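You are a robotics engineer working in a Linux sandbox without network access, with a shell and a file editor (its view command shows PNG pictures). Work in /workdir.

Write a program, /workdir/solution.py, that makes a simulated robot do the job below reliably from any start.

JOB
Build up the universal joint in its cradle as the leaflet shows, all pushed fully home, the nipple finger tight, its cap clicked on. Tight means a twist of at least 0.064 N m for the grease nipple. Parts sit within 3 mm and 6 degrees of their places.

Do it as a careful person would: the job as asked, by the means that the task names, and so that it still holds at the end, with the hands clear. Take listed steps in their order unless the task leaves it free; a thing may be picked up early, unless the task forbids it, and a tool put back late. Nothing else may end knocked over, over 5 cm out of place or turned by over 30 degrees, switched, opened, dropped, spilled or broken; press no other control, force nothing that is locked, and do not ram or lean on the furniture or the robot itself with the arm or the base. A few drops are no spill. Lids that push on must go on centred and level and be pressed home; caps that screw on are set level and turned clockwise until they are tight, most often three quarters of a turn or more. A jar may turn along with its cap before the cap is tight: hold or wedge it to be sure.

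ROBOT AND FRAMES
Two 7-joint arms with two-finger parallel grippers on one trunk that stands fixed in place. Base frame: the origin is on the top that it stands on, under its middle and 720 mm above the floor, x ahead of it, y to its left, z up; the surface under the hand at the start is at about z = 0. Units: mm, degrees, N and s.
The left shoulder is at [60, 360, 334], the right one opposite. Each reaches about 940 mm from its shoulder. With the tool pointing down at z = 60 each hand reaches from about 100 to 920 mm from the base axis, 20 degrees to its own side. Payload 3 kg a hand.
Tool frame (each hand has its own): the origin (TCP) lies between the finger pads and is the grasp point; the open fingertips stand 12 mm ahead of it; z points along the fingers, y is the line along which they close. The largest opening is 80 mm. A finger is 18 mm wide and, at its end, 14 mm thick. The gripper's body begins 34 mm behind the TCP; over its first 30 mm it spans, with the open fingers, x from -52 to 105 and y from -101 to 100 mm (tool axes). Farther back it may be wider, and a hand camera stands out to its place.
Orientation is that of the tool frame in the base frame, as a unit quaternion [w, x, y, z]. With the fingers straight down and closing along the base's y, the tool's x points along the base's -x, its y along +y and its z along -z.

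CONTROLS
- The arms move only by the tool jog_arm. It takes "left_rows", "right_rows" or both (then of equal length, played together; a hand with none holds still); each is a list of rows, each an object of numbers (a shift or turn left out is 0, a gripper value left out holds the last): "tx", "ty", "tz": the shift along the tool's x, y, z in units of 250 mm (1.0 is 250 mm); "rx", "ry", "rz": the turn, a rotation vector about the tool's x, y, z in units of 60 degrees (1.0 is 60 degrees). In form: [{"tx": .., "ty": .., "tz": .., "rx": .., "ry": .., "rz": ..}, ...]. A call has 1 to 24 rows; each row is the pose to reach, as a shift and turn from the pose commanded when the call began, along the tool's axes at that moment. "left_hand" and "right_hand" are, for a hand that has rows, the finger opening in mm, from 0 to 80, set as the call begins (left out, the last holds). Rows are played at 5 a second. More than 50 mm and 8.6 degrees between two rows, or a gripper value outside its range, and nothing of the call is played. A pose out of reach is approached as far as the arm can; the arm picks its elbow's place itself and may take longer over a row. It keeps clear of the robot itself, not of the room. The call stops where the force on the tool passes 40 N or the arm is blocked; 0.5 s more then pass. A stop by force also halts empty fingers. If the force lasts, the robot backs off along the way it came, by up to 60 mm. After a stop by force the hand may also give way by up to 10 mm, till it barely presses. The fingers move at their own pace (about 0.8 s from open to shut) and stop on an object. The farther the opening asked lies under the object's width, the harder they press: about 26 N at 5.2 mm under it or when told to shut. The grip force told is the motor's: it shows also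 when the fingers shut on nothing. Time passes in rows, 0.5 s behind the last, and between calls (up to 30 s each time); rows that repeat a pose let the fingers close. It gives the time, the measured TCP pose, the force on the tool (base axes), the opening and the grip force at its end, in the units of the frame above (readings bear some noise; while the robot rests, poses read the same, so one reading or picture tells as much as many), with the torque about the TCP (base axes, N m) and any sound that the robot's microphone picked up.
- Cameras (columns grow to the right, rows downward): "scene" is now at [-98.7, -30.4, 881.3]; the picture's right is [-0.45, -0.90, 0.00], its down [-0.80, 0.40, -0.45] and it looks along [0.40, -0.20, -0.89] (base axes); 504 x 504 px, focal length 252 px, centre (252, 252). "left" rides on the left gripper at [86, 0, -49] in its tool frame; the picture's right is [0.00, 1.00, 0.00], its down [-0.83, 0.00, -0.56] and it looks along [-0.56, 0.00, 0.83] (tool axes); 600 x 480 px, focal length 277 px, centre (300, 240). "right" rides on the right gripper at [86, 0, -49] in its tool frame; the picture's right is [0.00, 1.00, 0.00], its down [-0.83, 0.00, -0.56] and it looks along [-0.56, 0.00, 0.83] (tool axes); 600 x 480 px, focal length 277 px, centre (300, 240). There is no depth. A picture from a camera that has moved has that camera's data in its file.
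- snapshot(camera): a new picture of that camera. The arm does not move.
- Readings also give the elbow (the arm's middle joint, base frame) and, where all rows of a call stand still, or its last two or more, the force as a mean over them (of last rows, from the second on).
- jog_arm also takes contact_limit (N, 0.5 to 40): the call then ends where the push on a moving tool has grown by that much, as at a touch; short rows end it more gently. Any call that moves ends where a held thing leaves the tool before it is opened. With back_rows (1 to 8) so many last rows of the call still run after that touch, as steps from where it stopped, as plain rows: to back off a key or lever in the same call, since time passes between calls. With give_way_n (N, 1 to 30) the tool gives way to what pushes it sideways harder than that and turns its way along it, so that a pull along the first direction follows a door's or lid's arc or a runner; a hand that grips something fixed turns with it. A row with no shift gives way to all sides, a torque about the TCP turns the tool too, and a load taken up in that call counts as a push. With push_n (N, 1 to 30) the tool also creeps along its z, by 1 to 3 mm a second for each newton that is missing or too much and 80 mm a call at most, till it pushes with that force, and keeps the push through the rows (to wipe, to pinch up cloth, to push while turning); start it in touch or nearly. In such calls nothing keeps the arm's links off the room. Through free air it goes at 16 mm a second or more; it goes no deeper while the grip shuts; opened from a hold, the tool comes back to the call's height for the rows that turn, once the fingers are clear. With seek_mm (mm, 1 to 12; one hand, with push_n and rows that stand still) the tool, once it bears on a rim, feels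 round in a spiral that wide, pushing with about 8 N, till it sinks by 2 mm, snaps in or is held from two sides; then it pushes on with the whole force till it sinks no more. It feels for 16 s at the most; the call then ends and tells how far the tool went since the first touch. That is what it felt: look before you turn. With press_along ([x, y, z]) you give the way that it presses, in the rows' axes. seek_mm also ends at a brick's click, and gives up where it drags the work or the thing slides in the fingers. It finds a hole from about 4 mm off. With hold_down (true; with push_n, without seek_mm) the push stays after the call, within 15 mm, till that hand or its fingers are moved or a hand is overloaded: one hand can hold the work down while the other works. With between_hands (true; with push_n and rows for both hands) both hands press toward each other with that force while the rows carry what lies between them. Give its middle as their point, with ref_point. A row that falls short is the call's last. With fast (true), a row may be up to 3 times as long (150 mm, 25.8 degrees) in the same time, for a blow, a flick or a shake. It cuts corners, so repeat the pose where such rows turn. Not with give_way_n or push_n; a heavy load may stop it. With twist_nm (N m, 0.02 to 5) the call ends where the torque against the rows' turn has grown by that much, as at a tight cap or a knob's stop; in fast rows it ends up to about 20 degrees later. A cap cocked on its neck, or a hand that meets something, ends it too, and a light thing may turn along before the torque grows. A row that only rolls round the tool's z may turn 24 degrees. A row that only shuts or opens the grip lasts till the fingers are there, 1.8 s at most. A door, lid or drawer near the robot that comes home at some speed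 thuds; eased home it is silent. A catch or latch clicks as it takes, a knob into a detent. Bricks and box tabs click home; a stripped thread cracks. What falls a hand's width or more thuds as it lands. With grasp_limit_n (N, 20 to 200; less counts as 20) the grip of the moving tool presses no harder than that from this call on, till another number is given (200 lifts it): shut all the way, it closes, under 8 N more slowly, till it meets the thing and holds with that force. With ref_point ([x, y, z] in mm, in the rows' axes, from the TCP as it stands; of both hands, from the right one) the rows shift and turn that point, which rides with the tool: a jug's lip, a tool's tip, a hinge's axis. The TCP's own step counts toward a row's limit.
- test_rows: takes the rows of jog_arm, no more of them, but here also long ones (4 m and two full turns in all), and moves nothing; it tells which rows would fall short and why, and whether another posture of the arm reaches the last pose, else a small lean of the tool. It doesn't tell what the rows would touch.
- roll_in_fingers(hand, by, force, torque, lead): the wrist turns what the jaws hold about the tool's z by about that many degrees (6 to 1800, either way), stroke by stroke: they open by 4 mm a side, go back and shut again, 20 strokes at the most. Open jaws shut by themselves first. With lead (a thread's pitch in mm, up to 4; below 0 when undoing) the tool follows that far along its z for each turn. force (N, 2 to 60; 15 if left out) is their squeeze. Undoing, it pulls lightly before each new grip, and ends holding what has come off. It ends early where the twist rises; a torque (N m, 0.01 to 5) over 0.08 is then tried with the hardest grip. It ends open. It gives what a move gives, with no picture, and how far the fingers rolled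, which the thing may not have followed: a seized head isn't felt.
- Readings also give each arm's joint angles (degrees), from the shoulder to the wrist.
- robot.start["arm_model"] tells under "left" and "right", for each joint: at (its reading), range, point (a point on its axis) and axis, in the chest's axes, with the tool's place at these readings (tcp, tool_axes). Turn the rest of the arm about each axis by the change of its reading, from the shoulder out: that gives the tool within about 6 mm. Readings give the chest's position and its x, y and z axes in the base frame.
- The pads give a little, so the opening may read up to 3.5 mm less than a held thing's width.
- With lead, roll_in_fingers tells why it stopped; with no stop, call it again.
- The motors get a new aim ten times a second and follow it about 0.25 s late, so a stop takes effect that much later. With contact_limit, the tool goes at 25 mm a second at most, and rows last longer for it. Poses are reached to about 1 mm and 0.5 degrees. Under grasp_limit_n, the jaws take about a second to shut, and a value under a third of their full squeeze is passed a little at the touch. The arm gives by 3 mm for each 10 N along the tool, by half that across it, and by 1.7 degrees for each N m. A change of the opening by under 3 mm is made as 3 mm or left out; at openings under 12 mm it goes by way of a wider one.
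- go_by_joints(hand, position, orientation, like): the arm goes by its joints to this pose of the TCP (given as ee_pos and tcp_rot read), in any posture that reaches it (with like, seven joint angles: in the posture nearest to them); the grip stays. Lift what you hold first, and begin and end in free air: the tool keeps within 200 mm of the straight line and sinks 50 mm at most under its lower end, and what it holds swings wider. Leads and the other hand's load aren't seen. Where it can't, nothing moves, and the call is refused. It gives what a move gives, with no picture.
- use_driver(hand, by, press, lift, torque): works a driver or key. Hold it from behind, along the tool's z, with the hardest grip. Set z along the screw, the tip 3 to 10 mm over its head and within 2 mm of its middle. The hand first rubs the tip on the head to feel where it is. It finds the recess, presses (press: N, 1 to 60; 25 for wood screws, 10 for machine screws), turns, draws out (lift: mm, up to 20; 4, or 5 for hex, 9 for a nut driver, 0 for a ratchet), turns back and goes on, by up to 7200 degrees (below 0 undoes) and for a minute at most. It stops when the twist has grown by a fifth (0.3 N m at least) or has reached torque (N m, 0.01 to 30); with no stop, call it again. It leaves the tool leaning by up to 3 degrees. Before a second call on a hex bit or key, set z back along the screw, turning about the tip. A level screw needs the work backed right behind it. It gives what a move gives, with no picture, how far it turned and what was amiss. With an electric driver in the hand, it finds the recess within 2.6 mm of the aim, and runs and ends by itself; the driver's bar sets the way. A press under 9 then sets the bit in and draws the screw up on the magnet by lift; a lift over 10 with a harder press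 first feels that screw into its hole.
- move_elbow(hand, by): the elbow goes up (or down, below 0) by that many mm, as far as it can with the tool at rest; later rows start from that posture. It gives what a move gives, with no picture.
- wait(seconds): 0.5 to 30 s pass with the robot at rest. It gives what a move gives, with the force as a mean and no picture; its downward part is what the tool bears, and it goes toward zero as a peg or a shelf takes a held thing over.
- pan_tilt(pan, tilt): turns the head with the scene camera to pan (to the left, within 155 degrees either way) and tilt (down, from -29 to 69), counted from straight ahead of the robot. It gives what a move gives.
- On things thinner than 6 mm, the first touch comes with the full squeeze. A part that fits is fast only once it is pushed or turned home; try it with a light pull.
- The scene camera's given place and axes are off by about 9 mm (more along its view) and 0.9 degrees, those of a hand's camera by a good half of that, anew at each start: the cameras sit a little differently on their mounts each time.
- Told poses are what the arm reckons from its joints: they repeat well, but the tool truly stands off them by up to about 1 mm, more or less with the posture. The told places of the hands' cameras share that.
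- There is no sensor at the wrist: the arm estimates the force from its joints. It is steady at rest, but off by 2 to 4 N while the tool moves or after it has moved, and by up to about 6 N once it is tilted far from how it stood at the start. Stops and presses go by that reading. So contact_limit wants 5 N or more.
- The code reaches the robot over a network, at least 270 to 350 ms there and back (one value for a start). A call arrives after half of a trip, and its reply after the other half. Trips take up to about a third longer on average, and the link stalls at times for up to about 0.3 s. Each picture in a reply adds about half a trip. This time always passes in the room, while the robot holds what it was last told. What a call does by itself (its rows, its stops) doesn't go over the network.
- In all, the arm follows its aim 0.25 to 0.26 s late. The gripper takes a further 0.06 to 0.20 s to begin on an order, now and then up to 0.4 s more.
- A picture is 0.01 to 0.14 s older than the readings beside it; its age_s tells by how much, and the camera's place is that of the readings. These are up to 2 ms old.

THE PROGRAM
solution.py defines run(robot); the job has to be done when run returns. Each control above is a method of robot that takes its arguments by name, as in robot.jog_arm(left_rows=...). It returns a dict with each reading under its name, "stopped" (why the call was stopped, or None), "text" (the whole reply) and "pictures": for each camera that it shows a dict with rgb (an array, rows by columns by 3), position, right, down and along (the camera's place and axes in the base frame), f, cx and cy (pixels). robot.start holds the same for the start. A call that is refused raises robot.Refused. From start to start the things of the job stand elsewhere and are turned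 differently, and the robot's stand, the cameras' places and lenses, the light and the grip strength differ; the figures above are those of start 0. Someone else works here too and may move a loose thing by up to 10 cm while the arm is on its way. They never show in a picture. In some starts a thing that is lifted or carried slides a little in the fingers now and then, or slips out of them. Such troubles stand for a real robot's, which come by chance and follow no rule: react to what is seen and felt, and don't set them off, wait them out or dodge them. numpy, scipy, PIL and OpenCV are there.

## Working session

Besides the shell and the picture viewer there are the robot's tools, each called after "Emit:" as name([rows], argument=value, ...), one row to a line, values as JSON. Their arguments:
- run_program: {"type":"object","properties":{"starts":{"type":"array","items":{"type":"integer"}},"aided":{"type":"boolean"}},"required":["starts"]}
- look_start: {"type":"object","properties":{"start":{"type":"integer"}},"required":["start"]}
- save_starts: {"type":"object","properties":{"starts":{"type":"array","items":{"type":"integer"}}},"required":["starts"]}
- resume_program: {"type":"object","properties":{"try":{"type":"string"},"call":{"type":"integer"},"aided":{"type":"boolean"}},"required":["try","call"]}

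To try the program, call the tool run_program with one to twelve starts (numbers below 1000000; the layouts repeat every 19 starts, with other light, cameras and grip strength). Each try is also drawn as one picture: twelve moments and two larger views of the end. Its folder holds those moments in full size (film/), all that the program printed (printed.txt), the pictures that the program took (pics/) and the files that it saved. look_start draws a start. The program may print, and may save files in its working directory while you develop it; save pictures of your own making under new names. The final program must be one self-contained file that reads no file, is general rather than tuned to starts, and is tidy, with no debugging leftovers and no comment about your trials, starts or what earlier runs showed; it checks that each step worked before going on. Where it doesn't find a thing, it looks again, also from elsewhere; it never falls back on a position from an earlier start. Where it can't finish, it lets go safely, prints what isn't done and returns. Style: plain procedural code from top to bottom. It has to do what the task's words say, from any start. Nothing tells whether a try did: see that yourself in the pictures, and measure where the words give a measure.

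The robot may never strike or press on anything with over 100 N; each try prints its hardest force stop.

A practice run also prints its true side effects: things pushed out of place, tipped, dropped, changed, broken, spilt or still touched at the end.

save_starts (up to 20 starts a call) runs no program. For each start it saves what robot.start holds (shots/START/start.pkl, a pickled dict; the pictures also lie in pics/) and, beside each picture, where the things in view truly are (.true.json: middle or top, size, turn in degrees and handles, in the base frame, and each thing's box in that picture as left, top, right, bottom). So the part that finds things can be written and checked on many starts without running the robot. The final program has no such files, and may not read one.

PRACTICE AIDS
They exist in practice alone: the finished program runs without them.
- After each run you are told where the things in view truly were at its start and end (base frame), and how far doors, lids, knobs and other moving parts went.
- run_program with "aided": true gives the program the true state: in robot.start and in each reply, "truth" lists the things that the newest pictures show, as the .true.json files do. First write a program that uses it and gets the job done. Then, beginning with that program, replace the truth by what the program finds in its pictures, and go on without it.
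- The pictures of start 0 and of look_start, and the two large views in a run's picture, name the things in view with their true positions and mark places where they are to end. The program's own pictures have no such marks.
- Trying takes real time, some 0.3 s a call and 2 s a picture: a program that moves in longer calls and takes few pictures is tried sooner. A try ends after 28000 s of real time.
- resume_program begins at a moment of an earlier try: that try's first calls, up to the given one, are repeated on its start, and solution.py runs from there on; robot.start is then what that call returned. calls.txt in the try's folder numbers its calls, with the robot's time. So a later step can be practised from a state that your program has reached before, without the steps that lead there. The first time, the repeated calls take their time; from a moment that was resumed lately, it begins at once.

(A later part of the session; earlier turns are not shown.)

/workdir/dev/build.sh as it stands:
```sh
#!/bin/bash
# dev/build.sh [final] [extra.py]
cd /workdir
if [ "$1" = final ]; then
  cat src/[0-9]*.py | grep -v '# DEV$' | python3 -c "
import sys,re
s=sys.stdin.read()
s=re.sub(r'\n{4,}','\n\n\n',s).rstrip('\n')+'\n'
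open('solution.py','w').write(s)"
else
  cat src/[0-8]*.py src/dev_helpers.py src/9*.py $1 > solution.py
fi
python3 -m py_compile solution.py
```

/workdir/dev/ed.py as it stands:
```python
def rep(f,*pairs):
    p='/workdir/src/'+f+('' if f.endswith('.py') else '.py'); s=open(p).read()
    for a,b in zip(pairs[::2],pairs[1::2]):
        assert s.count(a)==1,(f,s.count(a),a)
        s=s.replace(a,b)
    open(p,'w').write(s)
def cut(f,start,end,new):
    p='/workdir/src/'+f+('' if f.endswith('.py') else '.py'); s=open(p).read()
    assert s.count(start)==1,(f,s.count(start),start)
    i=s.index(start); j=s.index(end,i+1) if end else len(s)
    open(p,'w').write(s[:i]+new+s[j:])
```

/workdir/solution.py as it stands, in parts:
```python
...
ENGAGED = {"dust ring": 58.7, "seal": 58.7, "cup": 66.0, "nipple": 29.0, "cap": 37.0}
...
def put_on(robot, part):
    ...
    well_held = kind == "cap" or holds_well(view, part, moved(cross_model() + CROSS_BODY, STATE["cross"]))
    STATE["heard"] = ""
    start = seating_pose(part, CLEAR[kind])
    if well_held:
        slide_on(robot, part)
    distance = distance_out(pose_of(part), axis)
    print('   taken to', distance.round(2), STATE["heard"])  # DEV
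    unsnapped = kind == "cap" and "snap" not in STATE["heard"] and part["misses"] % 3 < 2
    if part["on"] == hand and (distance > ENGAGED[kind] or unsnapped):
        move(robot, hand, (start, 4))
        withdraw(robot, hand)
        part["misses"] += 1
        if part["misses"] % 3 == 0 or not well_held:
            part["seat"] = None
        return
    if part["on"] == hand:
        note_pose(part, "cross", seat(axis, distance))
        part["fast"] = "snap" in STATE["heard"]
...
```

```bash
cd /workdir; cat > dev/e.py <<'EOF'
exec(open('/workdir/dev/ed.py').read())
rep('80_steps', '''    if part["on"] == hand and (distance > ENGAGED[kind] or unsnapped):
''', '''    leeway = 0.8 * (kind == "nipple" and part["misses"] > 0)  # It drops only 2 mm into its hole.
    if part["on"] == hand and (distance > ENGAGED[kind] + leeway or unsnapped):
''')
EOF
python3 dev/e.py && dev/build.sh final && wc -l solution.py && awk 'length>120' solution.py | wc -l && grep -n "DEV\|debug\|CALLS\|ROUNDS\|open(" solution.py; python3 -m pyflakes solution.py 2>/dev/null; sed -n 1,330p solution.py
```

```text
2044 solution.py
0
"""Builds up the universal joint: dust rings, seals, needle cups, grease nipple, dust cap.

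Lengths are in mm and angles in degrees. A pose is a pair (position, rotation matrix) in the base frame.
"""
import itertools

import cv2
import numpy as np
from scipy.optimize import least_squares
from scipy.spatial.transform import Rotation

X, Y, Z = np.eye(3)
HANDS = ("left", "right")
STATE = {}


# ---------------------------------------------------------------- geometry

def unit(v):
    v = np.asarray(v, float)
    return v / np.maximum(np.linalg.norm(v, axis=-1, keepdims=True), 1e-9)


def length(v):
    return np.linalg.norm(v, axis=-1)


def turn(vector):
    """Rotation matrices of rotation vectors."""
    return Rotation.from_rotvec(np.asarray(vector, float), degrees=True).as_matrix()


def turn_vector(matrix):
    return Rotation.from_matrix(matrix).as_rotvec(degrees=True)


def about(axis, angles):
    """Rotation matrices about one of the coordinate axes."""
    return turn(np.multiply.outer(angles, axis))


def swing(a, b):
    """The smallest rotation that takes direction a to direction b."""
    normal = np.cross(unit(a), unit(b))
    return turn(unit(normal) * np.degrees(np.arctan2(length(normal), unit(a) @ unit(b))))


def angle_between(a, b):
    return np.degrees(np.arccos(np.clip(unit(a) @ unit(b), -1, 1)))


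def compose(a, b):
    return a[0] + a[1] @ b[0], a[1] @ b[1]


def inverse(a):
    return -a[1].T @ a[0], a[1].T


def shifted(pose, by):
    return pose[0] + by, pose[1]


def place(pose, points):
    return pose[0] + np.asarray(points, float) @ pose[1].T


def moved(cylinders, pose):
    return [(place(pose, centre), pose[1] @ axis, *sizes) for centre, axis, *sizes in cylinders]


def spun(pose, angle):
    """A pose turned about its own z."""
    return pose[0], pose[1] @ about(Z, angle)


# ---------------------------------------------------------------- the arms

# The left arm is reckoned as the mirror image of the right one.
MIRROR = {"left": np.diag([1.0, -1.0, 1.0]), "right": np.eye(3)}
DOWN = np.diag([-1.0, 1.0, -1.0])
UPPER_ARM = np.array([82.5, 0.0, 316.0])
FOREARM = np.array([-82.5, 0.0, 384.0])
WRIST_TO_TCP = np.array([88.0, 0.0, -207.0])
LIMITS = np.array([[-164, 164], [-99, 99], [-164, 164], [6, 174], [-164, 164], [-33, 179], [-209, 119]], float)
PARKED = {"left": np.array([-10, -20, 0, 125, 0, 75, -10.0]), "right": np.array([15, -45, 0, 110, 0, 115, 0.0])}
FINGERTIP = 12.0
PAD_HALF_WIDTH = 8.6

# Balls (x, y, z, radius) that fill the links, each in its own frame.
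SHOULDER_BALLS = [(0, -65, 0, 60), (0, 0, 0, 60), (0, 65, 0, 60)]
UPPER_BALLS = [(0, 0, 70, 58), (0, 0, 140, 58), (0, 0, 210, 58), (82, -55, 316, 58), (82, 55, 316, 58)]
FOREARM_BALLS = [(-82, 0, 100, 58), (-82, 0, 170, 56), (-82, 0, 240, 50)]
WRIST_BALLS = [(0, y, z, 48) for y in (-60, 60) for z in (-80, 0)]
FLANGE_BALLS = [(88, 0, z, 45) for z in (40, 0, -40, -80)]
HAND_BALLS = ([(x, y, -46, 12) for x in (-12, 12) for y in np.linspace(-90, 90, 19)]
              + [(0, y, -74, 29) for y in np.linspace(-75, 75, 7)]
              + [(92, 0, -72, 22), (55, 0, -80, 20), (-38, 0, -66, 20), (0, -62, -122, 26), (0, 62, -122, 26)])


def finger_balls(opening):
    pads = [(x, y, z, 3) for x in (-6, 0, 6) for y in (3, 11.4) for z in (9, 3, -3)]
    shanks = [(0, 13, -14, 10), (0, 17, -26, 11)]
    return np.array([(x, side * (y + opening / 2), z, r) for side in (-1, 1) for x, y, z, r in pads + shanks])


def link_frames(hand, joints):
    """Origins and axes of shoulder, upper arm, forearm, wrist, flange and tool for many postures."""
    q = np.atleast_2d(joints)
    shoulder = np.tile(STATE["shoulder"][hand] @ MIRROR[hand], (len(q), 1))
    r1 = about(Z, q[:, 0])
    r3 = r1 @ about(Y, q[:, 1]) @ about(Z, q[:, 2])
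    r4 = r3 @ about(Y, q[:, 3])
    r5 = r4 @ about(Z, q[:, 4])
    r6 = r5 @ about(Y, q[:, 5] - 180)
    elbow = shoulder + r3 @ UPPER_ARM
    wrist = elbow + r4 @ FOREARM
    frames = [(shoulder, r1), (shoulder, r3), (elbow, r4), (wrist, r5), (wrist, r6),
              (wrist + r6 @ WRIST_TO_TCP, r6 @ about(Z, -q[:, 6]) @ DOWN)]
    return [(p @ MIRROR[hand], MIRROR[hand] @ r @ MIRROR[hand]) for p, r in frames]


def tool_at(hand, joints):
    position, axes = link_frames(hand, joints)[-1]
    return position[0], axes[0]


def postures(hand, pose):
    """The joint angles that reach a tool pose, sampled along the last joint."""
    mirror = MIRROR[hand]
    q7 = np.arange(LIMITS[6, 0], LIMITS[6, 1], 2.5)
    r6 = mirror @ pose[1] @ mirror @ DOWN @ about(Z, q7)
    wrist = mirror @ (pose[0] - STATE["shoulder"][hand]) - r6 @ WRIST_TO_TCP
    upper, fore = length(UPPER_ARM), length(FOREARM)
    cosine = (upper ** 2 + fore ** 2 - length(wrist) ** 2) / (2 * upper * fore)
    q4 = 180 - np.degrees(np.arccos(np.clip(cosine, -1, 1))) + angle_between(UPPER_ARM, FOREARM)
    from_forearm = about(Y, -q4) @ UPPER_ARM + FOREARM
    from_flange = np.einsum("nji,nj->ni", r6, wrist)
    sine = from_flange[:, 1] / from_forearm[:, 0]
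    possible = (abs(cosine) < 1) & (abs(sine) < 1)
    roll = np.degrees(np.arcsin(np.clip(sine, -1, 1)))
    found = []
    for q5 in (-roll, roll % 360 - 180):
        from_wrist = np.einsum("nji,nj->ni", about(Z, q5), from_forearm)
        bend = np.degrees(np.arctan2(from_wrist[:, 0], from_wrist[:, 2])
                          - np.arctan2(from_flange[:, 0], from_flange[:, 2]))
        r3 = r6 @ about(Y, -bend) @ about(Z, -q5) @ about(Y, -q4)
        for sign in (1, -1):
            shoulder = np.degrees([np.arctan2(sign * r3[:, 1, 2], sign * r3[:, 0, 2]),
                                   sign * np.arccos(np.clip(r3[:, 2, 2], -1, 1)),
                                   np.arctan2(sign * r3[:, 2, 1], -sign * r3[:, 2, 0])])
            found.append(np.c_[shoulder.T, q4, q5, bend % 360 - 180, q7][possible])
    found = np.vstack(found)
    return found[joint_room(found) > 2]


def joint_room(joints):
    """Degrees left to the nearest joint limit or to the stretched elbow."""
    room = np.minimum(joints - LIMITS[:, 0], LIMITS[:, 1] - joints).min(axis=-1)
    return np.minimum(room, joints[..., 3] - 38)


def balls_of(frames, groups):
    """Centres (postures, balls, 3) and radii of groups of balls that ride on these frames."""
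    groups = [np.array(group, float) for group in groups]
    centres = [p[:, None] + group[:, :3] @ r.transpose(0, 2, 1) for (p, r), group in zip(frames, groups)]
    return np.concatenate(centres, axis=1), np.concatenate([group[:, 3] for group in groups])


def ball_gap(a, b):
    """The smallest gap between two sets of balls, for each posture."""
    p, q = a[0].astype(np.float32), b[0].astype(np.float32)
    square = (p * p).sum(-1)[:, :, None] + (q * q).sum(-1)[:, None] - 2 * p @ q.transpose(0, 2, 1)
    return (np.sqrt(abs(square)) - np.add.outer(a[1], b[1], dtype=np.float32)).min(axis=(1, 2))


def cylinder_gap(balls, cylinders):
    """The smallest gap between balls and cylinders (centre, axis, half length, radius), for each posture."""
    centre, axis, half, radius = (np.array(column, float) for column in zip(*cylinders))
    along = balls[0] @ axis.T - (centre * axis).sum(1)
    square = (balls[0] ** 2).sum(-1)[..., None] - 2 * balls[0] @ centre.T + (centre ** 2).sum(1)
    axial, radial = abs(along) - half, np.sqrt(np.maximum(square - along ** 2, 0)) - radius
    gap = np.hypot(np.maximum(axial, 0), np.maximum(radial, 0)) + np.minimum(np.maximum(axial, radial), 0)
    return (gap - balls[1][:, None]).min(axis=(1, 2))


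def robot_gap(hand, frames, other_joints):
    """How clear an arm is of itself, the bases, the mast and the other arm."""
    links = [SHOULDER_BALLS, UPPER_BALLS, FOREARM_BALLS, WRIST_BALLS, FLANGE_BALLS, HAND_BALLS[::3] + HAND_BALLS[-5:]]
    fixed = [((-60, 0, 450), Z, 450, 60)]
    for x, y, z in STATE["shoulder"].values():
        fixed += [((x, y, z - 100), Z, 100, 55), ((x, y, z - 260), Z, 74, 78)]
    outer = balls_of(frames[2:], links[2:])
    other = balls_of(link_frames(other_hand(hand), other_joints), links)
    return np.min([cylinder_gap(outer, fixed),
                   ball_gap(balls_of(frames[3:], links[3:]), balls_of(frames[:2], links[:2])),
                   ball_gap(balls_of(frames[1:], links[1:]), other)], axis=0)


def other_hand(hand):
    return HANDS[hand == "left"]


# ---------------------------------------------------------------- the kit

# The kit's frame lies in the middle of the cross: z up, x the way that the closed ends of the cups face.
BOARD_TOP = -79.0
BOARD_THICKNESS = 15.0
BOARD_CORNERS = np.array([[-120.0, -264.0], [160.0, 256.0]])
JOURNALS = np.array([-X, Y, X, -Y])
JOURNAL_END = 64.0
JOURNAL_RADIUS = 11.0
CROSS_TOP = 17.0
TALLEST = 265.0
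PINS = [((x, y, -5), Z, 13, 3) for x in (-19.5, 19.5) for y in (-19.5, 19.5)]
CROSS_CYLINDERS = ([((0, 0, -76), Z, 3, 42), ((0, 0, -45), Z, 28, 28), ((0, 0, 0), Z, CROSS_TOP, 22)] + PINS
                   + [((0, 0, 0), axis, half, radius) for axis in (X, Y) for half, radius in ((64, 11), (31, 15))])
NIPPLE_CYLINDERS = [((0, 0, -5.25), Z, 7.75, 8.5), ((0, 0, 0), Z, 13, 4)]

# For each kind of part: its radius, half its length, its width across, and how far from the middle of the cross
# it sits when home.
RADIUS = {"dust ring": 18.0, "seal": 17.5, "cup": 19.0, "nipple": 8.5, "cap": 7.0}
HALF = {"dust ring": 2.5, "seal": 3.0, "cup": 13.5, "nipple": 13.0, "cap": 7.0}
WIDTH = {"dust ring": 36.0, "seal": 35.0, "cup": 38.0, "nipple": 15.0, "cap": 14.0}
HOME = {"dust ring": 33.5, "seal": 39.0, "cup": 55.5, "nipple": 23.0, "cap": 33.0}
RINGS = ("dust ring", "seal")
HOLDERS = {"dust ring": [(x, 149.0, -61.0) for x in (99.0, 41.0, -17.0, -75.0)],
           "seal": [(x, 229.0, -61.5) for x in (99.0, 41.0, -17.0, -75.0)],
           "cup": [(x, y, -60.0) for x in (20.0, -65.0) for y in (-229.0, -149.0)],
           "nipple": [(105.0, -150.0, -61.0)],
           "cap": []}
FREE_SPOTS = [(110.0, 60.0, BOARD_TOP), (110.0, -70.0, BOARD_TOP), (-70.0, 85.0, BOARD_TOP)]

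# A part is a dict: its kind, what it is "on" (the kit, the cross, a hand, or None if it is lost), its pose there,
# the axes of the cross that are its goal and its seat for now, how often it would not go on, whether it is fast
# (tight or clicked on), and whether it is home. A part's z is its own axis, which points away from the cross.


def upright(axis):
    """Axes with z along a direction and x as far up as can be."""
    side = unit(np.cross(axis, Z)) if abs(axis[2]) < 0.99 else unit(np.cross(axis, X))
    return np.column_stack([np.cross(side, axis), side, axis])


def holder_poses(kind):
    return [(np.array(centre), about(Z, 30) if kind == "nipple" else upright(X)) for centre in HOLDERS[kind]]


def list_parts():
    """All parts in the order of the leaflet. The cap has no holder, so it has yet to be found."""
    return [{"kind": kind, "on": "kit" if HOLDERS[kind] else None, "pose": pose, "goal": None, "seat": None,
             "misses": 0, "fast": False, "home": False}
            for kind in HOLDERS for pose in holder_poses(kind) or [(X * 20, np.eye(3))]]


def frame_of(name):
    return tool_pose(name) if name in HANDS else STATE[name or "kit"]


def pose_of(part):
    return compose(frame_of(part["on"]), part["pose"])


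def note_pose(part, on, pose):
    part.update(on=on, pose=compose(inverse(frame_of(on)), pose))


def note_lost(part):
    """A lost part keeps the pose in which it was last known."""
    note_pose(part, None, pose_of(part))
    part.update(home=False, fast=False)


def is_pinch(grip):
    """Whether the fingers close along the axis of the part."""
    return abs(grip[1][2, 1]) > 0.7


def width_in(kind, grip):
    return 2 * HALF[kind] if is_pinch(grip) else WIDTH[kind]


def parts_on(*names):
    return [part for part in STATE["parts"] if part["on"] in names]


def others(parts, without):
    return [part for part in parts if not any(part is gone for gone in without)]


def holder_cylinders():
    slots = [((x + side * 5, y, BOARD_TOP + 5.5), Y, 20, 4.5)
             for x, y, _ in HOLDERS["dust ring"] + HOLDERS["seal"] for side in (-1, 1)]
    frames = [wall for x, y, _ in HOLDERS["cup"] for side in (-1, 1)
              for wall in (((x, y + side * 18.5, BOARD_TOP + 5), X, 19.5, 2.5),
                           ((x + side * 17, y, BOARD_TOP + 6), Y, 20.5, 3))]
    stands = [((x, y, BOARD_TOP), Z, 13, 14) for x, y, _ in HOLDERS["nipple"]]
    return moved(slots + frames + stands, STATE["kit"])


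def obstacles(without=()):
    """The cross, the holders and the parts, as cylinders."""
    things = moved(CROSS_CYLINDERS, STATE["cross"]) + holder_cylinders()
    for part in others(parts_on("kit", "cross"), without):
        shape = [((0, 0, 0), Z, HALF[part["kind"]], RADIUS[part["kind"]])]
        things += moved(NIPPLE_CYLINDERS if part["kind"] == "nipple" else shape, pose_of(part))
    return things


def off_board(points):
    """How far points lie beside the board."""
    flat = place(inverse(STATE["kit"]), points)[..., :2]
    return length(flat - np.clip(flat, *BOARD_CORNERS))


def over_cross(points):
    return length((points - STATE["cross"][0])[..., :2]) < 35


def on_ground(points):
    """The points under these on the board, on the table or on top of the cross."""
    level = np.where(over_cross(points), CROSS_TOP, BOARD_TOP - BOARD_THICKNESS * (off_board(points) > 0))
    return points + np.multiply.outer(STATE["kit"][0][2] + level - points[..., 2], Z)


def resting_poses(kind, spot, pitches, step):
    """Poses in which a part touches the ground at a spot, with its axis pitched from the upright by these angles."""
    return [(spot + Z * (HALF[kind] * abs(axis[2]) + WIDTH[kind] / 2 * length(axis[:2])), upright(axis))
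            for pitch in pitches
            for axis in about(Z, np.arange(0, 360, step if pitch % 180 else 360)) @ about(Y, pitch) @ Z]
```

```bash
cd /workdir; cp -r src dev/src_v8; cp solution.py dev/final_v8.py
```

```text
(no output)
```

Emit:
run_program(starts=[4009,4010,4011,4012,4013,4015,4017,4019,4020,4021,4022,4027])

```text
start 4009: the program ran to its end; ended at 1044 s after 451 calls; force stops 0; side effects: none; picture: runs/046_start4009/film.png
truly, at the start (base frame, mm): 
truly, at the end (base frame, mm): dust ring middle [280.0, -153.0, 94.0], turned -1.0 degrees; rubber seal middle [280.0, -147.0, 94.0], turned -1.0 degrees; needle cup middle [281.0, -131.0, 94.0], turned -1.0 degrees; dust ring middle [313.0, -187.0, 94.0], turned -91.0 degrees; rubber seal middle [319.0, -187.0, 94.0], turned -91.0 degrees; needle cup middle [335.0, -187.0, 94.0], turned -91.0 degrees; dust ring middle [279.0, -220.0, 94.0], turned 179.0 degrees; rubber seal middle [241.0, -186.0, 94.0], turned 89.0 degrees; needle cup middle [224.0, -185.0, 94.0], turned 89.0 degrees; dust ring middle [246.0, -186.0, 94.0], turned 89.0 degrees; rubber seal middle [279.0, -225.0, 94.0], turned 179.0 degrees; needle cup middle [279.0, -243.0, 94.0], turned 179.0 degrees; grease nipple middle [280.0, -186.0, 117.0], turned 60.0 degrees; dust cap middle [280.0, -186.0, 127.0], turned 52.0 degrees; wing nut middle [300.0, 341.0, 157.0], turned -90.0 degrees; copper washer middle [300.0, 341.0, 143.0], turned -90.0 degrees
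The universal joint is built up.

start 4010: the program ran to its end; ended at 908 s after 382 calls; force stops 0; side effects: none; picture: runs/046_start4010/film.png
truly, at the start (base frame, mm): dust ring middle [255.0, -87.0, 33.0], turned -90.0 degrees; rubber seal middle [255.0, -7.0, 33.0], turned -90.0 degrees; needle cup middle [265.0, -385.0, 34.0], turned -90.0 degrees; dust ring middle [313.0, -87.0, 33.0], turned -90.0 degrees; rubber seal middle [313.0, -7.0, 33.0], turned -90.0 degrees; needle cup middle [265.0, -465.0, 34.0], turned -90.0 degrees; dust ring middle [371.0, -87.0, 33.0], turned -90.0 degrees; rubber seal middle [371.0, -7.0, 33.0], turned -90.0 degrees; needle cup middle [350.0, -385.0, 34.0], turned -90.0 degrees; dust ring middle [429.0, -87.0, 33.0], turned -90.0 degrees; rubber seal middle [429.0, -8.0, 33.0], turned -90.0 degrees; needle cup middle [350.0, -465.0, 34.0], turned -90.0 degrees; grease nipple middle [435.0, -386.0, 33.0], turned -90.0 degrees; dust cap middle [462.0, -355.0, 22.0], turned -31.0 degrees; new filter element middle [420.0, 116.0, 50.0], turned -90.0 degrees; pebble middle [655.0, -16.0, 4.0], turned -71.0 degrees
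truly, at the end (base frame, mm): dust ring middle [331.0, -203.0, 94.0], turned -1.0 degrees; rubber seal middle [331.0, -197.0, 94.0], turned -1.0 degrees; needle cup middle [274.0, -235.0, 94.0], turned 89.0 degrees; dust ring middle [363.0, -237.0, 94.0], turned -91.0 degrees; rubber seal middle [369.0, -237.0, 94.0], turned -91.0 degrees; needle cup middle [331.0, -181.0, 94.0], turned -1.0 degrees; dust ring middle [329.0, -270.0, 94.0], turned 179.0 degrees; rubber seal middle [329.0, -275.0, 94.0], turned 179.0 degrees; needle cup middle [385.0, -237.0, 94.0], turned -91.0 degrees; dust ring middle [296.0, -235.0, 94.0], turned 89.0 degrees; rubber seal middle [291.0, -235.0, 94.0], turned 89.0 degrees; needle cup middle [329.0, -292.0, 94.0], turned 178.0 degrees; grease nipple middle [330.0, -236.0, 117.0], turned 121.0 degrees; dust cap middle [330.0, -236.0, 127.0], turned -3.0 degrees; wing nut middle [350.0, 291.0, 157.0], turned -90.0 degrees; copper washer middle [350.0, 291.0, 143.0], turned -90.0 degrees
The universal joint is built up.

start 4011: the program ran to its end; ended at 975 s after 427 calls; force stops 0; side effects: none; picture: runs/046_start4011/film.png
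truly, at the start (base frame, mm): dust ring middle [205.0, -137.0, 33.0], turned -90.0 degrees; rubber seal middle [205.0, -57.0, 33.0], turned -90.0 degrees; needle cup middle [215.0, -435.0, 34.0], turned -90.0 degrees; dust ring middle [263.0, -137.0, 33.0], turned -90.0 degrees; rubber seal middle [263.0, -57.0, 33.0], turned -90.0 degrees; needle cup middle [215.0, -515.0, 34.0], turned -90.0 degrees; dust ring middle [321.0, -137.0, 33.0], turned -90.0 degrees; rubber seal middle [321.0, -57.0, 33.0], turned -90.0 degrees; needle cup middle [300.0, -435.0, 34.0], turned -90.0 degrees; dust ring middle [379.0, -137.0, 33.0], turned -90.0 degrees; rubber seal middle [379.0, -57.0, 33.0], turned -90.0 degrees; needle cup middle [300.0, -515.0, 34.0], turned -90.0 degrees; grease nipple middle [385.0, -436.0, 33.0], turned -90.0 degrees; new filter element middle [370.0, 66.0, 50.0], turned -90.0 degrees; lorry joint cross middle [280.0, -286.0, 94.0], turned -90.0 degrees; pebble middle [605.0, -66.0, 4.0], turned -71.0 degrees
truly, at the end (base frame, mm): dust ring middle [319.0, -232.0, 94.0], turned -2.0 degrees; rubber seal middle [320.0, -226.0, 94.0], turned -2.0 degrees; needle cup middle [262.0, -263.0, 94.0], turned 88.0 degrees; dust ring middle [352.0, -266.0, 94.0], turned -92.0 degrees; rubber seal middle [279.0, -264.0, 94.0], turned 88.0 degrees; needle cup middle [374.0, -267.0, 94.0], turned -92.0 degrees; dust ring middle [317.0, -299.0, 94.0], turned 178.0 degrees; rubber seal middle [357.0, -266.0, 94.0], turned -92.0 degrees; needle cup middle [320.0, -210.0, 94.0], turned -2.0 degrees; dust ring middle [285.0, -264.0, 94.0], turned 88.0 degrees; rubber seal middle [317.0, -304.0, 94.0], turned 178.0 degrees; needle cup middle [316.0, -321.0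, 94.0], turned 178.0 degrees; grease nipple middle [318.0, -265.0, 117.0], turned 149.0 degrees; dust cap middle [318.0, -265.0, 127.0], turned 60.0 degrees; wing nut middle [300.0, 241.0, 157.0], turned -90.0 degrees; copper washer middle [300.0, 241.0, 143.0], turned -90.0 degrees
truly, parts that move: ball stud turns from 0 (shut) to 22 (open) degrees: -0 at the start, -0 to -0 on the way, -0 at the end
The universal joint is built up.

start 4012: the program ran to its end; ended at 1329 s after 545 calls; force stops 1, the hardest at 40 N; side effects: none; picture: runs/046_start4012/film.png
truly, at the start (base frame, mm): 
truly, at the end (base frame, mm): dust ring middle [330.0, -153.0, 94.0], turned -1.0 degrees; rubber seal middle [368.0, -187.0, 94.0], turned -91.0 degrees; needle cup middle [274.0, -185.0, 94.0], turned 89.0 degrees; dust ring middle [328.0, -220.0, 94.0], turned 179.0 degrees; rubber seal middle [330.0, -147.0, 94.0], turned -1.0 degrees; needle cup middle [385.0, -187.0, 94.0], turned -91.0 degrees; dust ring middle [363.0, -187.0, 94.0], turned -91.0 degrees; rubber seal middle [328.0, -225.0, 94.0], turned 179.0 degrees; needle cup middle [328.0, -242.0, 94.0], turned 178.0 degrees; dust ring middle [296.0, -186.0, 94.0], turned 89.0 degrees; rubber seal middle [290.0, -185.0, 94.0], turned 89.0 degrees; needle cup middle [330.0, -131.0, 94.0], turned -1.0 degrees; grease nipple middle [329.0, -186.0, 117.0], turned -180.0 degrees; dust cap middle [329.0, -186.0, 127.0], turned 169.0 degrees; wing nut middle [350.0, 341.0, 157.0], turned -90.0 degrees; copper washer middle [350.0, 341.0, 143.0], turned -90.0 degrees
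The dust ring has slipped out of the fingers.
The dust ring has slipped out of the fingers.
The universal joint is built up.

start 4013: the program ran to its end; ended at 1408 s after 627 calls; force stops 0; side effects: none; picture: runs/046_start4013/film.png
truly, at the start (base frame, mm): rubber seal middle [205.0, -107.0, 33.0], turned -90.0 degrees; needle cup middle [215.0, -485.0, 34.0], turned -90.0 degrees; dust ring middle [263.0, -187.0, 33.0], turned -90.0 degrees; rubber seal middle [263.0, -107.0, 33.0], turned -90.0 degrees; needle cup middle [215.0, -565.0, 34.0], turned -90.0 degrees; dust ring middle [321.0, -187.0, 33.0], turned -90.0 degrees; rubber seal middle [321.0, -107.0, 33.0], turned -90.0 degrees; needle cup middle [300.0, -485.0, 34.0], turned -90.0 degrees; dust ring middle [379.0, -187.0, 33.0], turned -90.0 degrees; rubber seal middle [379.0, -107.0, 33.0], turned -90.0 degrees; needle cup middle [300.0, -565.0, 34.0], turned -90.0 degrees; grease nipple middle [385.0, -486.0, 33.0], turned -90.0 degrees; lorry joint cross middle [280.0, -336.0, 94.0], turned -90.0 degrees; new filter element middle [370.0, 16.0, 50.0], turned -90.0 degrees; wing nut middle [300.0, 191.0, 157.0], turned -90.0 degrees; joint board middle [300.0, -336.0, 50.0], turned -90.0 degrees
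truly, at the end (base frame, mm): dust ring middle [320.0, -283.0, 94.0], turned 178.0 degrees; rubber seal middle [320.0, -277.0, 94.0], turned -2.0 degrees; needle cup middle [263.0, -314.0, 94.0], turned 88.0 degrees; dust ring middle [285.0, -315.0, 94.0], turned 88.0 degrees; rubber seal middle [280.0, -315.0, 94.0], turned 88.0 degrees; needle cup middle [374.0, -318.0, 94.0], turned -92.0 degrees; dust ring middle [318.0, -350.0, 94.0], turned 178.0 degrees; rubber seal middle [317.0, -355.0, 94.0], turned 178.0 degrees; needle cup middle [321.0, -261.0, 94.0], turned -2.0 degrees; dust ring middle [352.0, -317.0, 94.0], turned -92.0 degrees; rubber seal middle [358.0, -318.0, 94.0], turned -92.0 degrees; needle cup middle [317.0, -372.0, 94.0], turned 178.0 degrees; grease nipple middle [319.0, -316.0, 117.0], turned 179.0 degrees; dust cap middle [319.0, -316.0, 127.0], turned 35.0 degrees; ball stud middle [544.0, 462.0, 16.0], turned to -0.0 degrees (shut 0.0, open 22.0); wing nut middle [300.0, 191.0, 157.0], turned -90.0 degrees
truly, parts that move: ball stud turns from 0 (shut) to 22 (open) degrees: -0 at the start, -0 to -0 on the way, -0 at the end
The dust ring has slipped out of the fingers.
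The universal joint is built up.

start 4015: the program ran to its end; ended at 1592 s after 630 calls; force stops 0; side effects: none; picture: runs/046_start4015/film.png
truly, at the start (base frame, mm): dust ring middle [255.0, -87.0, 33.0], turned -90.0 degrees; needle cup middle [265.0, -385.0, 34.0], turned -90.0 degrees; dust ring middle [313.0, -87.0, 33.0], turned -90.0 degrees; rubber seal middle [313.0, -7.0, 33.0], turned -90.0 degrees; needle cup middle [265.0, -465.0, 34.0], turned -90.0 degrees; dust ring middle [371.0, -87.0, 33.0], turned -90.0 degrees; rubber seal middle [371.0, -7.0, 33.0], turned -90.0 degrees; needle cup middle [350.0, -385.0, 34.0], turned -90.0 degrees; dust ring middle [429.0, -87.0, 33.0], turned -90.0 degrees; rubber seal middle [429.0, -8.0, 33.0], turned -90.0 degrees; needle cup middle [350.0, -465.0, 34.0], turned -90.0 degrees; grease nipple middle [435.0, -386.0, 33.0], turned -90.0 degrees; dust cap middle [309.0, -311.0, 22.0], turned 125.0 degrees; lorry joint cross middle [330.0, -236.0, 94.0], turned -90.0 degrees; new filter element middle [420.0, 116.0, 50.0], turned -90.0 degrees; pebble middle [655.0, -16.0, 4.0], turned -71.0 degrees
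truly, at the end (base frame, mm): dust ring middle [329.0, -202.0, 94.0], turned 0.0 degrees; rubber seal middle [369.0, -236.0, 94.0], turned -90.0 degrees; needle cup middle [273.0, -236.0, 94.0], turned 90.0 degrees; dust ring middle [363.0, -236.0, 94.0], turned -90.0 degrees; rubber seal middle [329.0, -197.0, 94.0], turned 0.0 degrees; needle cup middle [329.0, -180.0, 94.0], turned 0.0 degrees; dust ring middle [330.0, -269.0, 94.0], turned -180.0 degrees; rubber seal middle [290.0, -236.0, 94.0], turned -90.0 degrees; needle cup middle [385.0, -236.0, 94.0], turned -90.0 degrees; dust ring middle [296.0, -236.0, 94.0], turned 90.0 degrees; rubber seal middle [330.0, -275.0, 94.0], turned -180.0 degrees; needle cup middle [330.0, -292.0, 94.0], turned 180.0 degrees; grease nipple middle [330.0, -236.0, 117.0], turned 129.0 degrees; dust cap middle [330.0, -236.0, 127.0], turned -145.0 degrees; wing nut middle [350.0, 291.0, 157.0], turned -90.0 degrees; copper washer middle [350.0, 291.0, 143.0], turned -90.0 degrees
The seal has slipped out of the fingers.
The universal joint is built up.

start 4017: the program ran to its end; ended at 874 s after 389 calls; force stops 0; side effects: none; picture: runs/046_start4017/film.png
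truly, at the start (base frame, mm): 
truly, at the end (base frame, mm): dust ring middle [280.0, -152.0, 94.0], turned 0.0 degrees; rubber seal middle [280.0, -147.0, 94.0], turned 0.0 degrees; needle cup middle [280.0, -130.0, 94.0], turned 0.0 degrees; dust ring middle [313.0, -186.0, 94.0], turned -90.0 degrees; rubber seal middle [319.0, -186.0, 94.0], turned -90.0 degrees; needle cup middle [335.0, -186.0, 94.0], turned -90.0 degrees; dust ring middle [279.0, -219.0, 94.0], turned 180.0 degrees; rubber seal middle [280.0, -225.0, 94.0], turned 180.0 degrees; needle cup middle [224.0, -185.0, 94.0], turned 89.0 degrees; dust ring middle [246.0, -186.0, 94.0], turned 90.0 degrees; rubber seal middle [241.0, -186.0, 94.0], turned 90.0 degrees; needle cup middle [279.0, -241.0, 94.0], turned 179.0 degrees; grease nipple middle [280.0, -186.0, 117.0], turned 69.0 degrees; dust cap middle [280.0, -186.0, 127.0], turned -17.0 degrees; wing nut middle [300.0, 341.0, 157.0], turned -90.0 degrees; copper washer middle [300.0, 341.0, 143.0], turned -90.0 degrees
The universal joint is built up.

start 4019: the program ran to its end; ended at 859 s after 387 calls; force stops 0; side effects: none; picture: runs/046_start4019/film.png
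truly, at the start (base frame, mm): 
truly, at the end (base frame, mm): dust ring middle [330.0, -202.0, 94.0], turned -1.0 degrees; rubber seal middle [330.0, -197.0, 94.0], turned -1.0 degrees; needle cup middle [274.0, -235.0, 94.0], turned 89.0 degrees; dust ring middle [363.0, -236.0, 94.0], turned -91.0 degrees; rubber seal middle [369.0, -237.0, 94.0], turned -91.0 degrees; needle cup middle [331.0, -180.0, 94.0], turned -1.0 degrees; dust ring middle [329.0, -269.0, 94.0], turned 179.0 degrees; rubber seal middle [291.0, -235.0, 94.0], turned 89.0 degrees; needle cup middle [385.0, -237.0, 94.0], turned -91.0 degrees; dust ring middle [296.0, -235.0, 94.0], turned 89.0 degrees; rubber seal middle [329.0, -275.0, 94.0], turned 179.0 degrees; needle cup middle [329.0, -291.0, 94.0], turned 179.0 degrees; grease nipple middle [330.0, -236.0, 117.0], turned 121.0 degrees; dust cap middle [330.0, -236.0, 127.0], turned -43.0 degrees; wing nut middle [350.0, 291.0, 157.0], turned -90.0 degrees; copper washer middle [350.0, 291.0, 143.0], turned -90.0 degrees
The universal joint is built up.

start 4020: the program ran to its end; ended at 1026 s after 451 calls; force stops 0; side effects: none; picture: runs/046_start4020/film.png
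truly, at the start (base frame, mm): 
truly, at the end (base frame, mm): dust ring middle [280.0, -203.0, 94.0], turned 0.0 degrees; rubber seal middle [280.0, -197.0, 94.0], turned 0.0 degrees; needle cup middle [335.0, -236.0, 94.0], turned -90.0 degrees; dust ring middle [313.0, -236.0, 94.0], turned -90.0 degrees; rubber seal middle [319.0, -236.0, 94.0], turned -90.0 degrees; needle cup middle [224.0, -236.0, 94.0], turned 90.0 degrees; dust ring middle [279.0, -270.0, 94.0], turned 180.0 degrees; rubber seal middle [240.0, -236.0, 94.0], turned 90.0 degrees; needle cup middle [280.0, -181.0, 94.0], turned 0.0 degrees; dust ring middle [246.0, -236.0, 94.0], turned 90.0 degrees; rubber seal middle [279.0, -275.0, 94.0], turned 180.0 degrees; needle cup middle [279.0, -292.0, 94.0], turned 180.0 degrees; grease nipple middle [280.0, -236.0, 117.0], turned 120.0 degrees; dust cap middle [280.0, -236.0, 127.0], turned 3.0 degrees; wing nut middle [300.0, 291.0, 157.0], turned -90.0 degrees; copper washer middle [300.0, 291.0, 143.0], turned -90.0 degrees
The universal joint is built up.

start 4021: the program ran to its end; ended at 1342 s after 609 calls; force stops 0; side effects: none; picture: runs/046_start4021/film.png
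truly, at the start (base frame, mm): 
truly, at the end (base frame, mm): dust ring middle [330.0, -152.0, 94.0], turned 0.0 degrees; rubber seal middle [369.0, -186.0, 94.0], turned -90.0 degrees; needle cup middle [274.0, -185.0, 94.0], turned 90.0 degrees; dust ring middle [330.0, -219.0, 94.0], turned 180.0 degrees; rubber seal middle [330.0, -147.0, 94.0], turned 0.0 degrees; needle cup middle [385.0, -186.0, 94.0], turned -90.0 degrees; dust ring middle [363.0, -186.0, 94.0], turned -90.0 degrees; rubber seal middle [330.0, -225.0, 94.0], turned 180.0 degrees; needle cup middle [330.0, -241.0, 94.0], turned 180.0 degrees; dust ring middle [296.0, -185.0, 94.0], turned 90.0 degrees; rubber seal middle [291.0, -185.0, 94.0], turned 90.0 degrees; needle cup middle [330.0, -130.0, 94.0], turned 0.0 degrees; grease nipple middle [555.0, -264.0, 8.0], turned 154.0 degrees; dust cap middle [434.0, -257.0, 22.0], turned 85.0 degrees; wing nut middle [350.0, 341.0, 157.0], turned -90.0 degrees; copper washer middle [350.0, 341.0, 143.0], turned -90.0 degrees
The nipple has slipped out of the fingers.
Not finished: a nipple could not be fitted. Still to be fitted: nipple, cap.

start 4022: the program ran to its end; ended at 879 s after 384 calls; force stops 0; side effects: none; picture: runs/046_start4022/film.png
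truly, at the start (base frame, mm): dust ring middle [255.0, -87.0, 33.0], turned -90.0 degrees; needle cup middle [265.0, -385.0, 34.0], turned -90.0 degrees; dust ring middle [313.0, -87.0, 33.0], turned -90.0 degrees; needle cup middle [265.0, -465.0, 34.0], turned -90.0 degrees; dust ring middle [371.0, -87.0, 33.0], turned -90.0 degrees; rubber seal middle [371.0, -7.0, 33.0], turned -90.0 degrees; needle cup middle [350.0, -385.0, 34.0], turned -90.0 degrees; dust ring middle [429.0, -87.0, 33.0], turned -90.0 degrees; rubber seal middle [429.0, -8.0, 33.0], turned -90.0 degrees; needle cup middle [350.0, -465.0, 34.0], turned -90.0 degrees; grease nipple middle [435.0, -386.0, 33.0], turned -90.0 degrees; dust cap middle [386.0, -490.0, 22.0], turned -45.0 degrees; new filter element middle [420.0, 116.0, 50.0], turned -90.0 degrees; lorry joint cross middle [330.0, -236.0, 94.0], turned -90.0 degrees; leaflet middle [831.0, -16.0, 133.0], turned -98.0 degrees; pebble middle [655.0, -16.0, 4.0], turned -71.0 degrees
truly, at the end (base frame, mm): dust ring middle [330.0, -202.0, 94.0], turned 0.0 degrees; rubber seal middle [330.0, -197.0, 94.0], turned 0.0 degrees; needle cup middle [274.0, -235.0, 94.0], turned 90.0 degrees; dust ring middle [363.0, -236.0, 94.0], turned -90.0 degrees; rubber seal middle [369.0, -236.0, 94.0], turned -90.0 degrees; needle cup middle [330.0, -180.0, 94.0], turned 0.0 degrees; dust ring middle [329.0, -269.0, 94.0], turned 180.0 degrees; rubber seal middle [291.0, -235.0, 94.0], turned 90.0 degrees; needle cup middle [385.0, -236.0, 94.0], turned -90.0 degrees; dust ring middle [296.0, -235.0, 94.0], turned 90.0 degrees; rubber seal middle [329.0, -275.0, 94.0], turned 180.0 degrees; needle cup middle [329.0, -291.0, 94.0],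 turned 180.0 degrees; grease nipple middle [330.0, -236.0, 117.0], turned 61.0 degrees; dust cap middle [330.0, -236.0, 127.0], turned -16.0 degrees; wing nut middle [350.0, 291.0, 157.0], turned -90.0 degrees; copper washer middle [350.0, 291.0, 143.0], turned -90.0 degrees
The universal joint is built up.

start 4027: the program ran to its end; ended at 1054 s after 438 calls; force stops 1, the hardest at 40 N; side effects: none; picture: runs/046_start4027/film.png
truly, at the start (base frame, mm): 
truly, at the end (base frame, mm): dust ring middle [331.0, -152.0, 94.0], turned -1.0 degrees; rubber seal middle [369.0, -187.0, 94.0], turned -91.0 degrees; needle cup middle [274.0, -185.0, 94.0], turned 89.0 degrees; dust ring middle [329.0, -220.0, 94.0], turned 179.0 degrees; rubber seal middle [331.0, -147.0, 94.0], turned -1.0 degrees; needle cup middle [386.0, -187.0, 94.0], turned -91.0 degrees; dust ring middle [364.0, -187.0, 94.0], turned 89.0 degrees; rubber seal middle [329.0, -225.0, 94.0], turned 179.0 degrees; needle cup middle [331.0, -130.0, 94.0], turned -1.0 degrees; dust ring middle [297.0, -185.0, 94.0], turned 89.0 degrees; rubber seal middle [291.0, -185.0, 94.0], turned 89.0 degrees; needle cup middle [329.0, -242.0, 94.0], turned 179.0 degrees; grease nipple middle [330.0, -186.0, 117.0], turned 59.0 degrees; dust cap middle [330.0, -186.0, 127.0], turned -108.0 degrees; wing nut middle [350.0, 341.0, 157.0], turned -90.0 degrees; copper washer middle [350.0, 341.0, 143.0], turned -90.0 degrees
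The dust ring has slipped out of the fingers.
The universal joint is built up.
```

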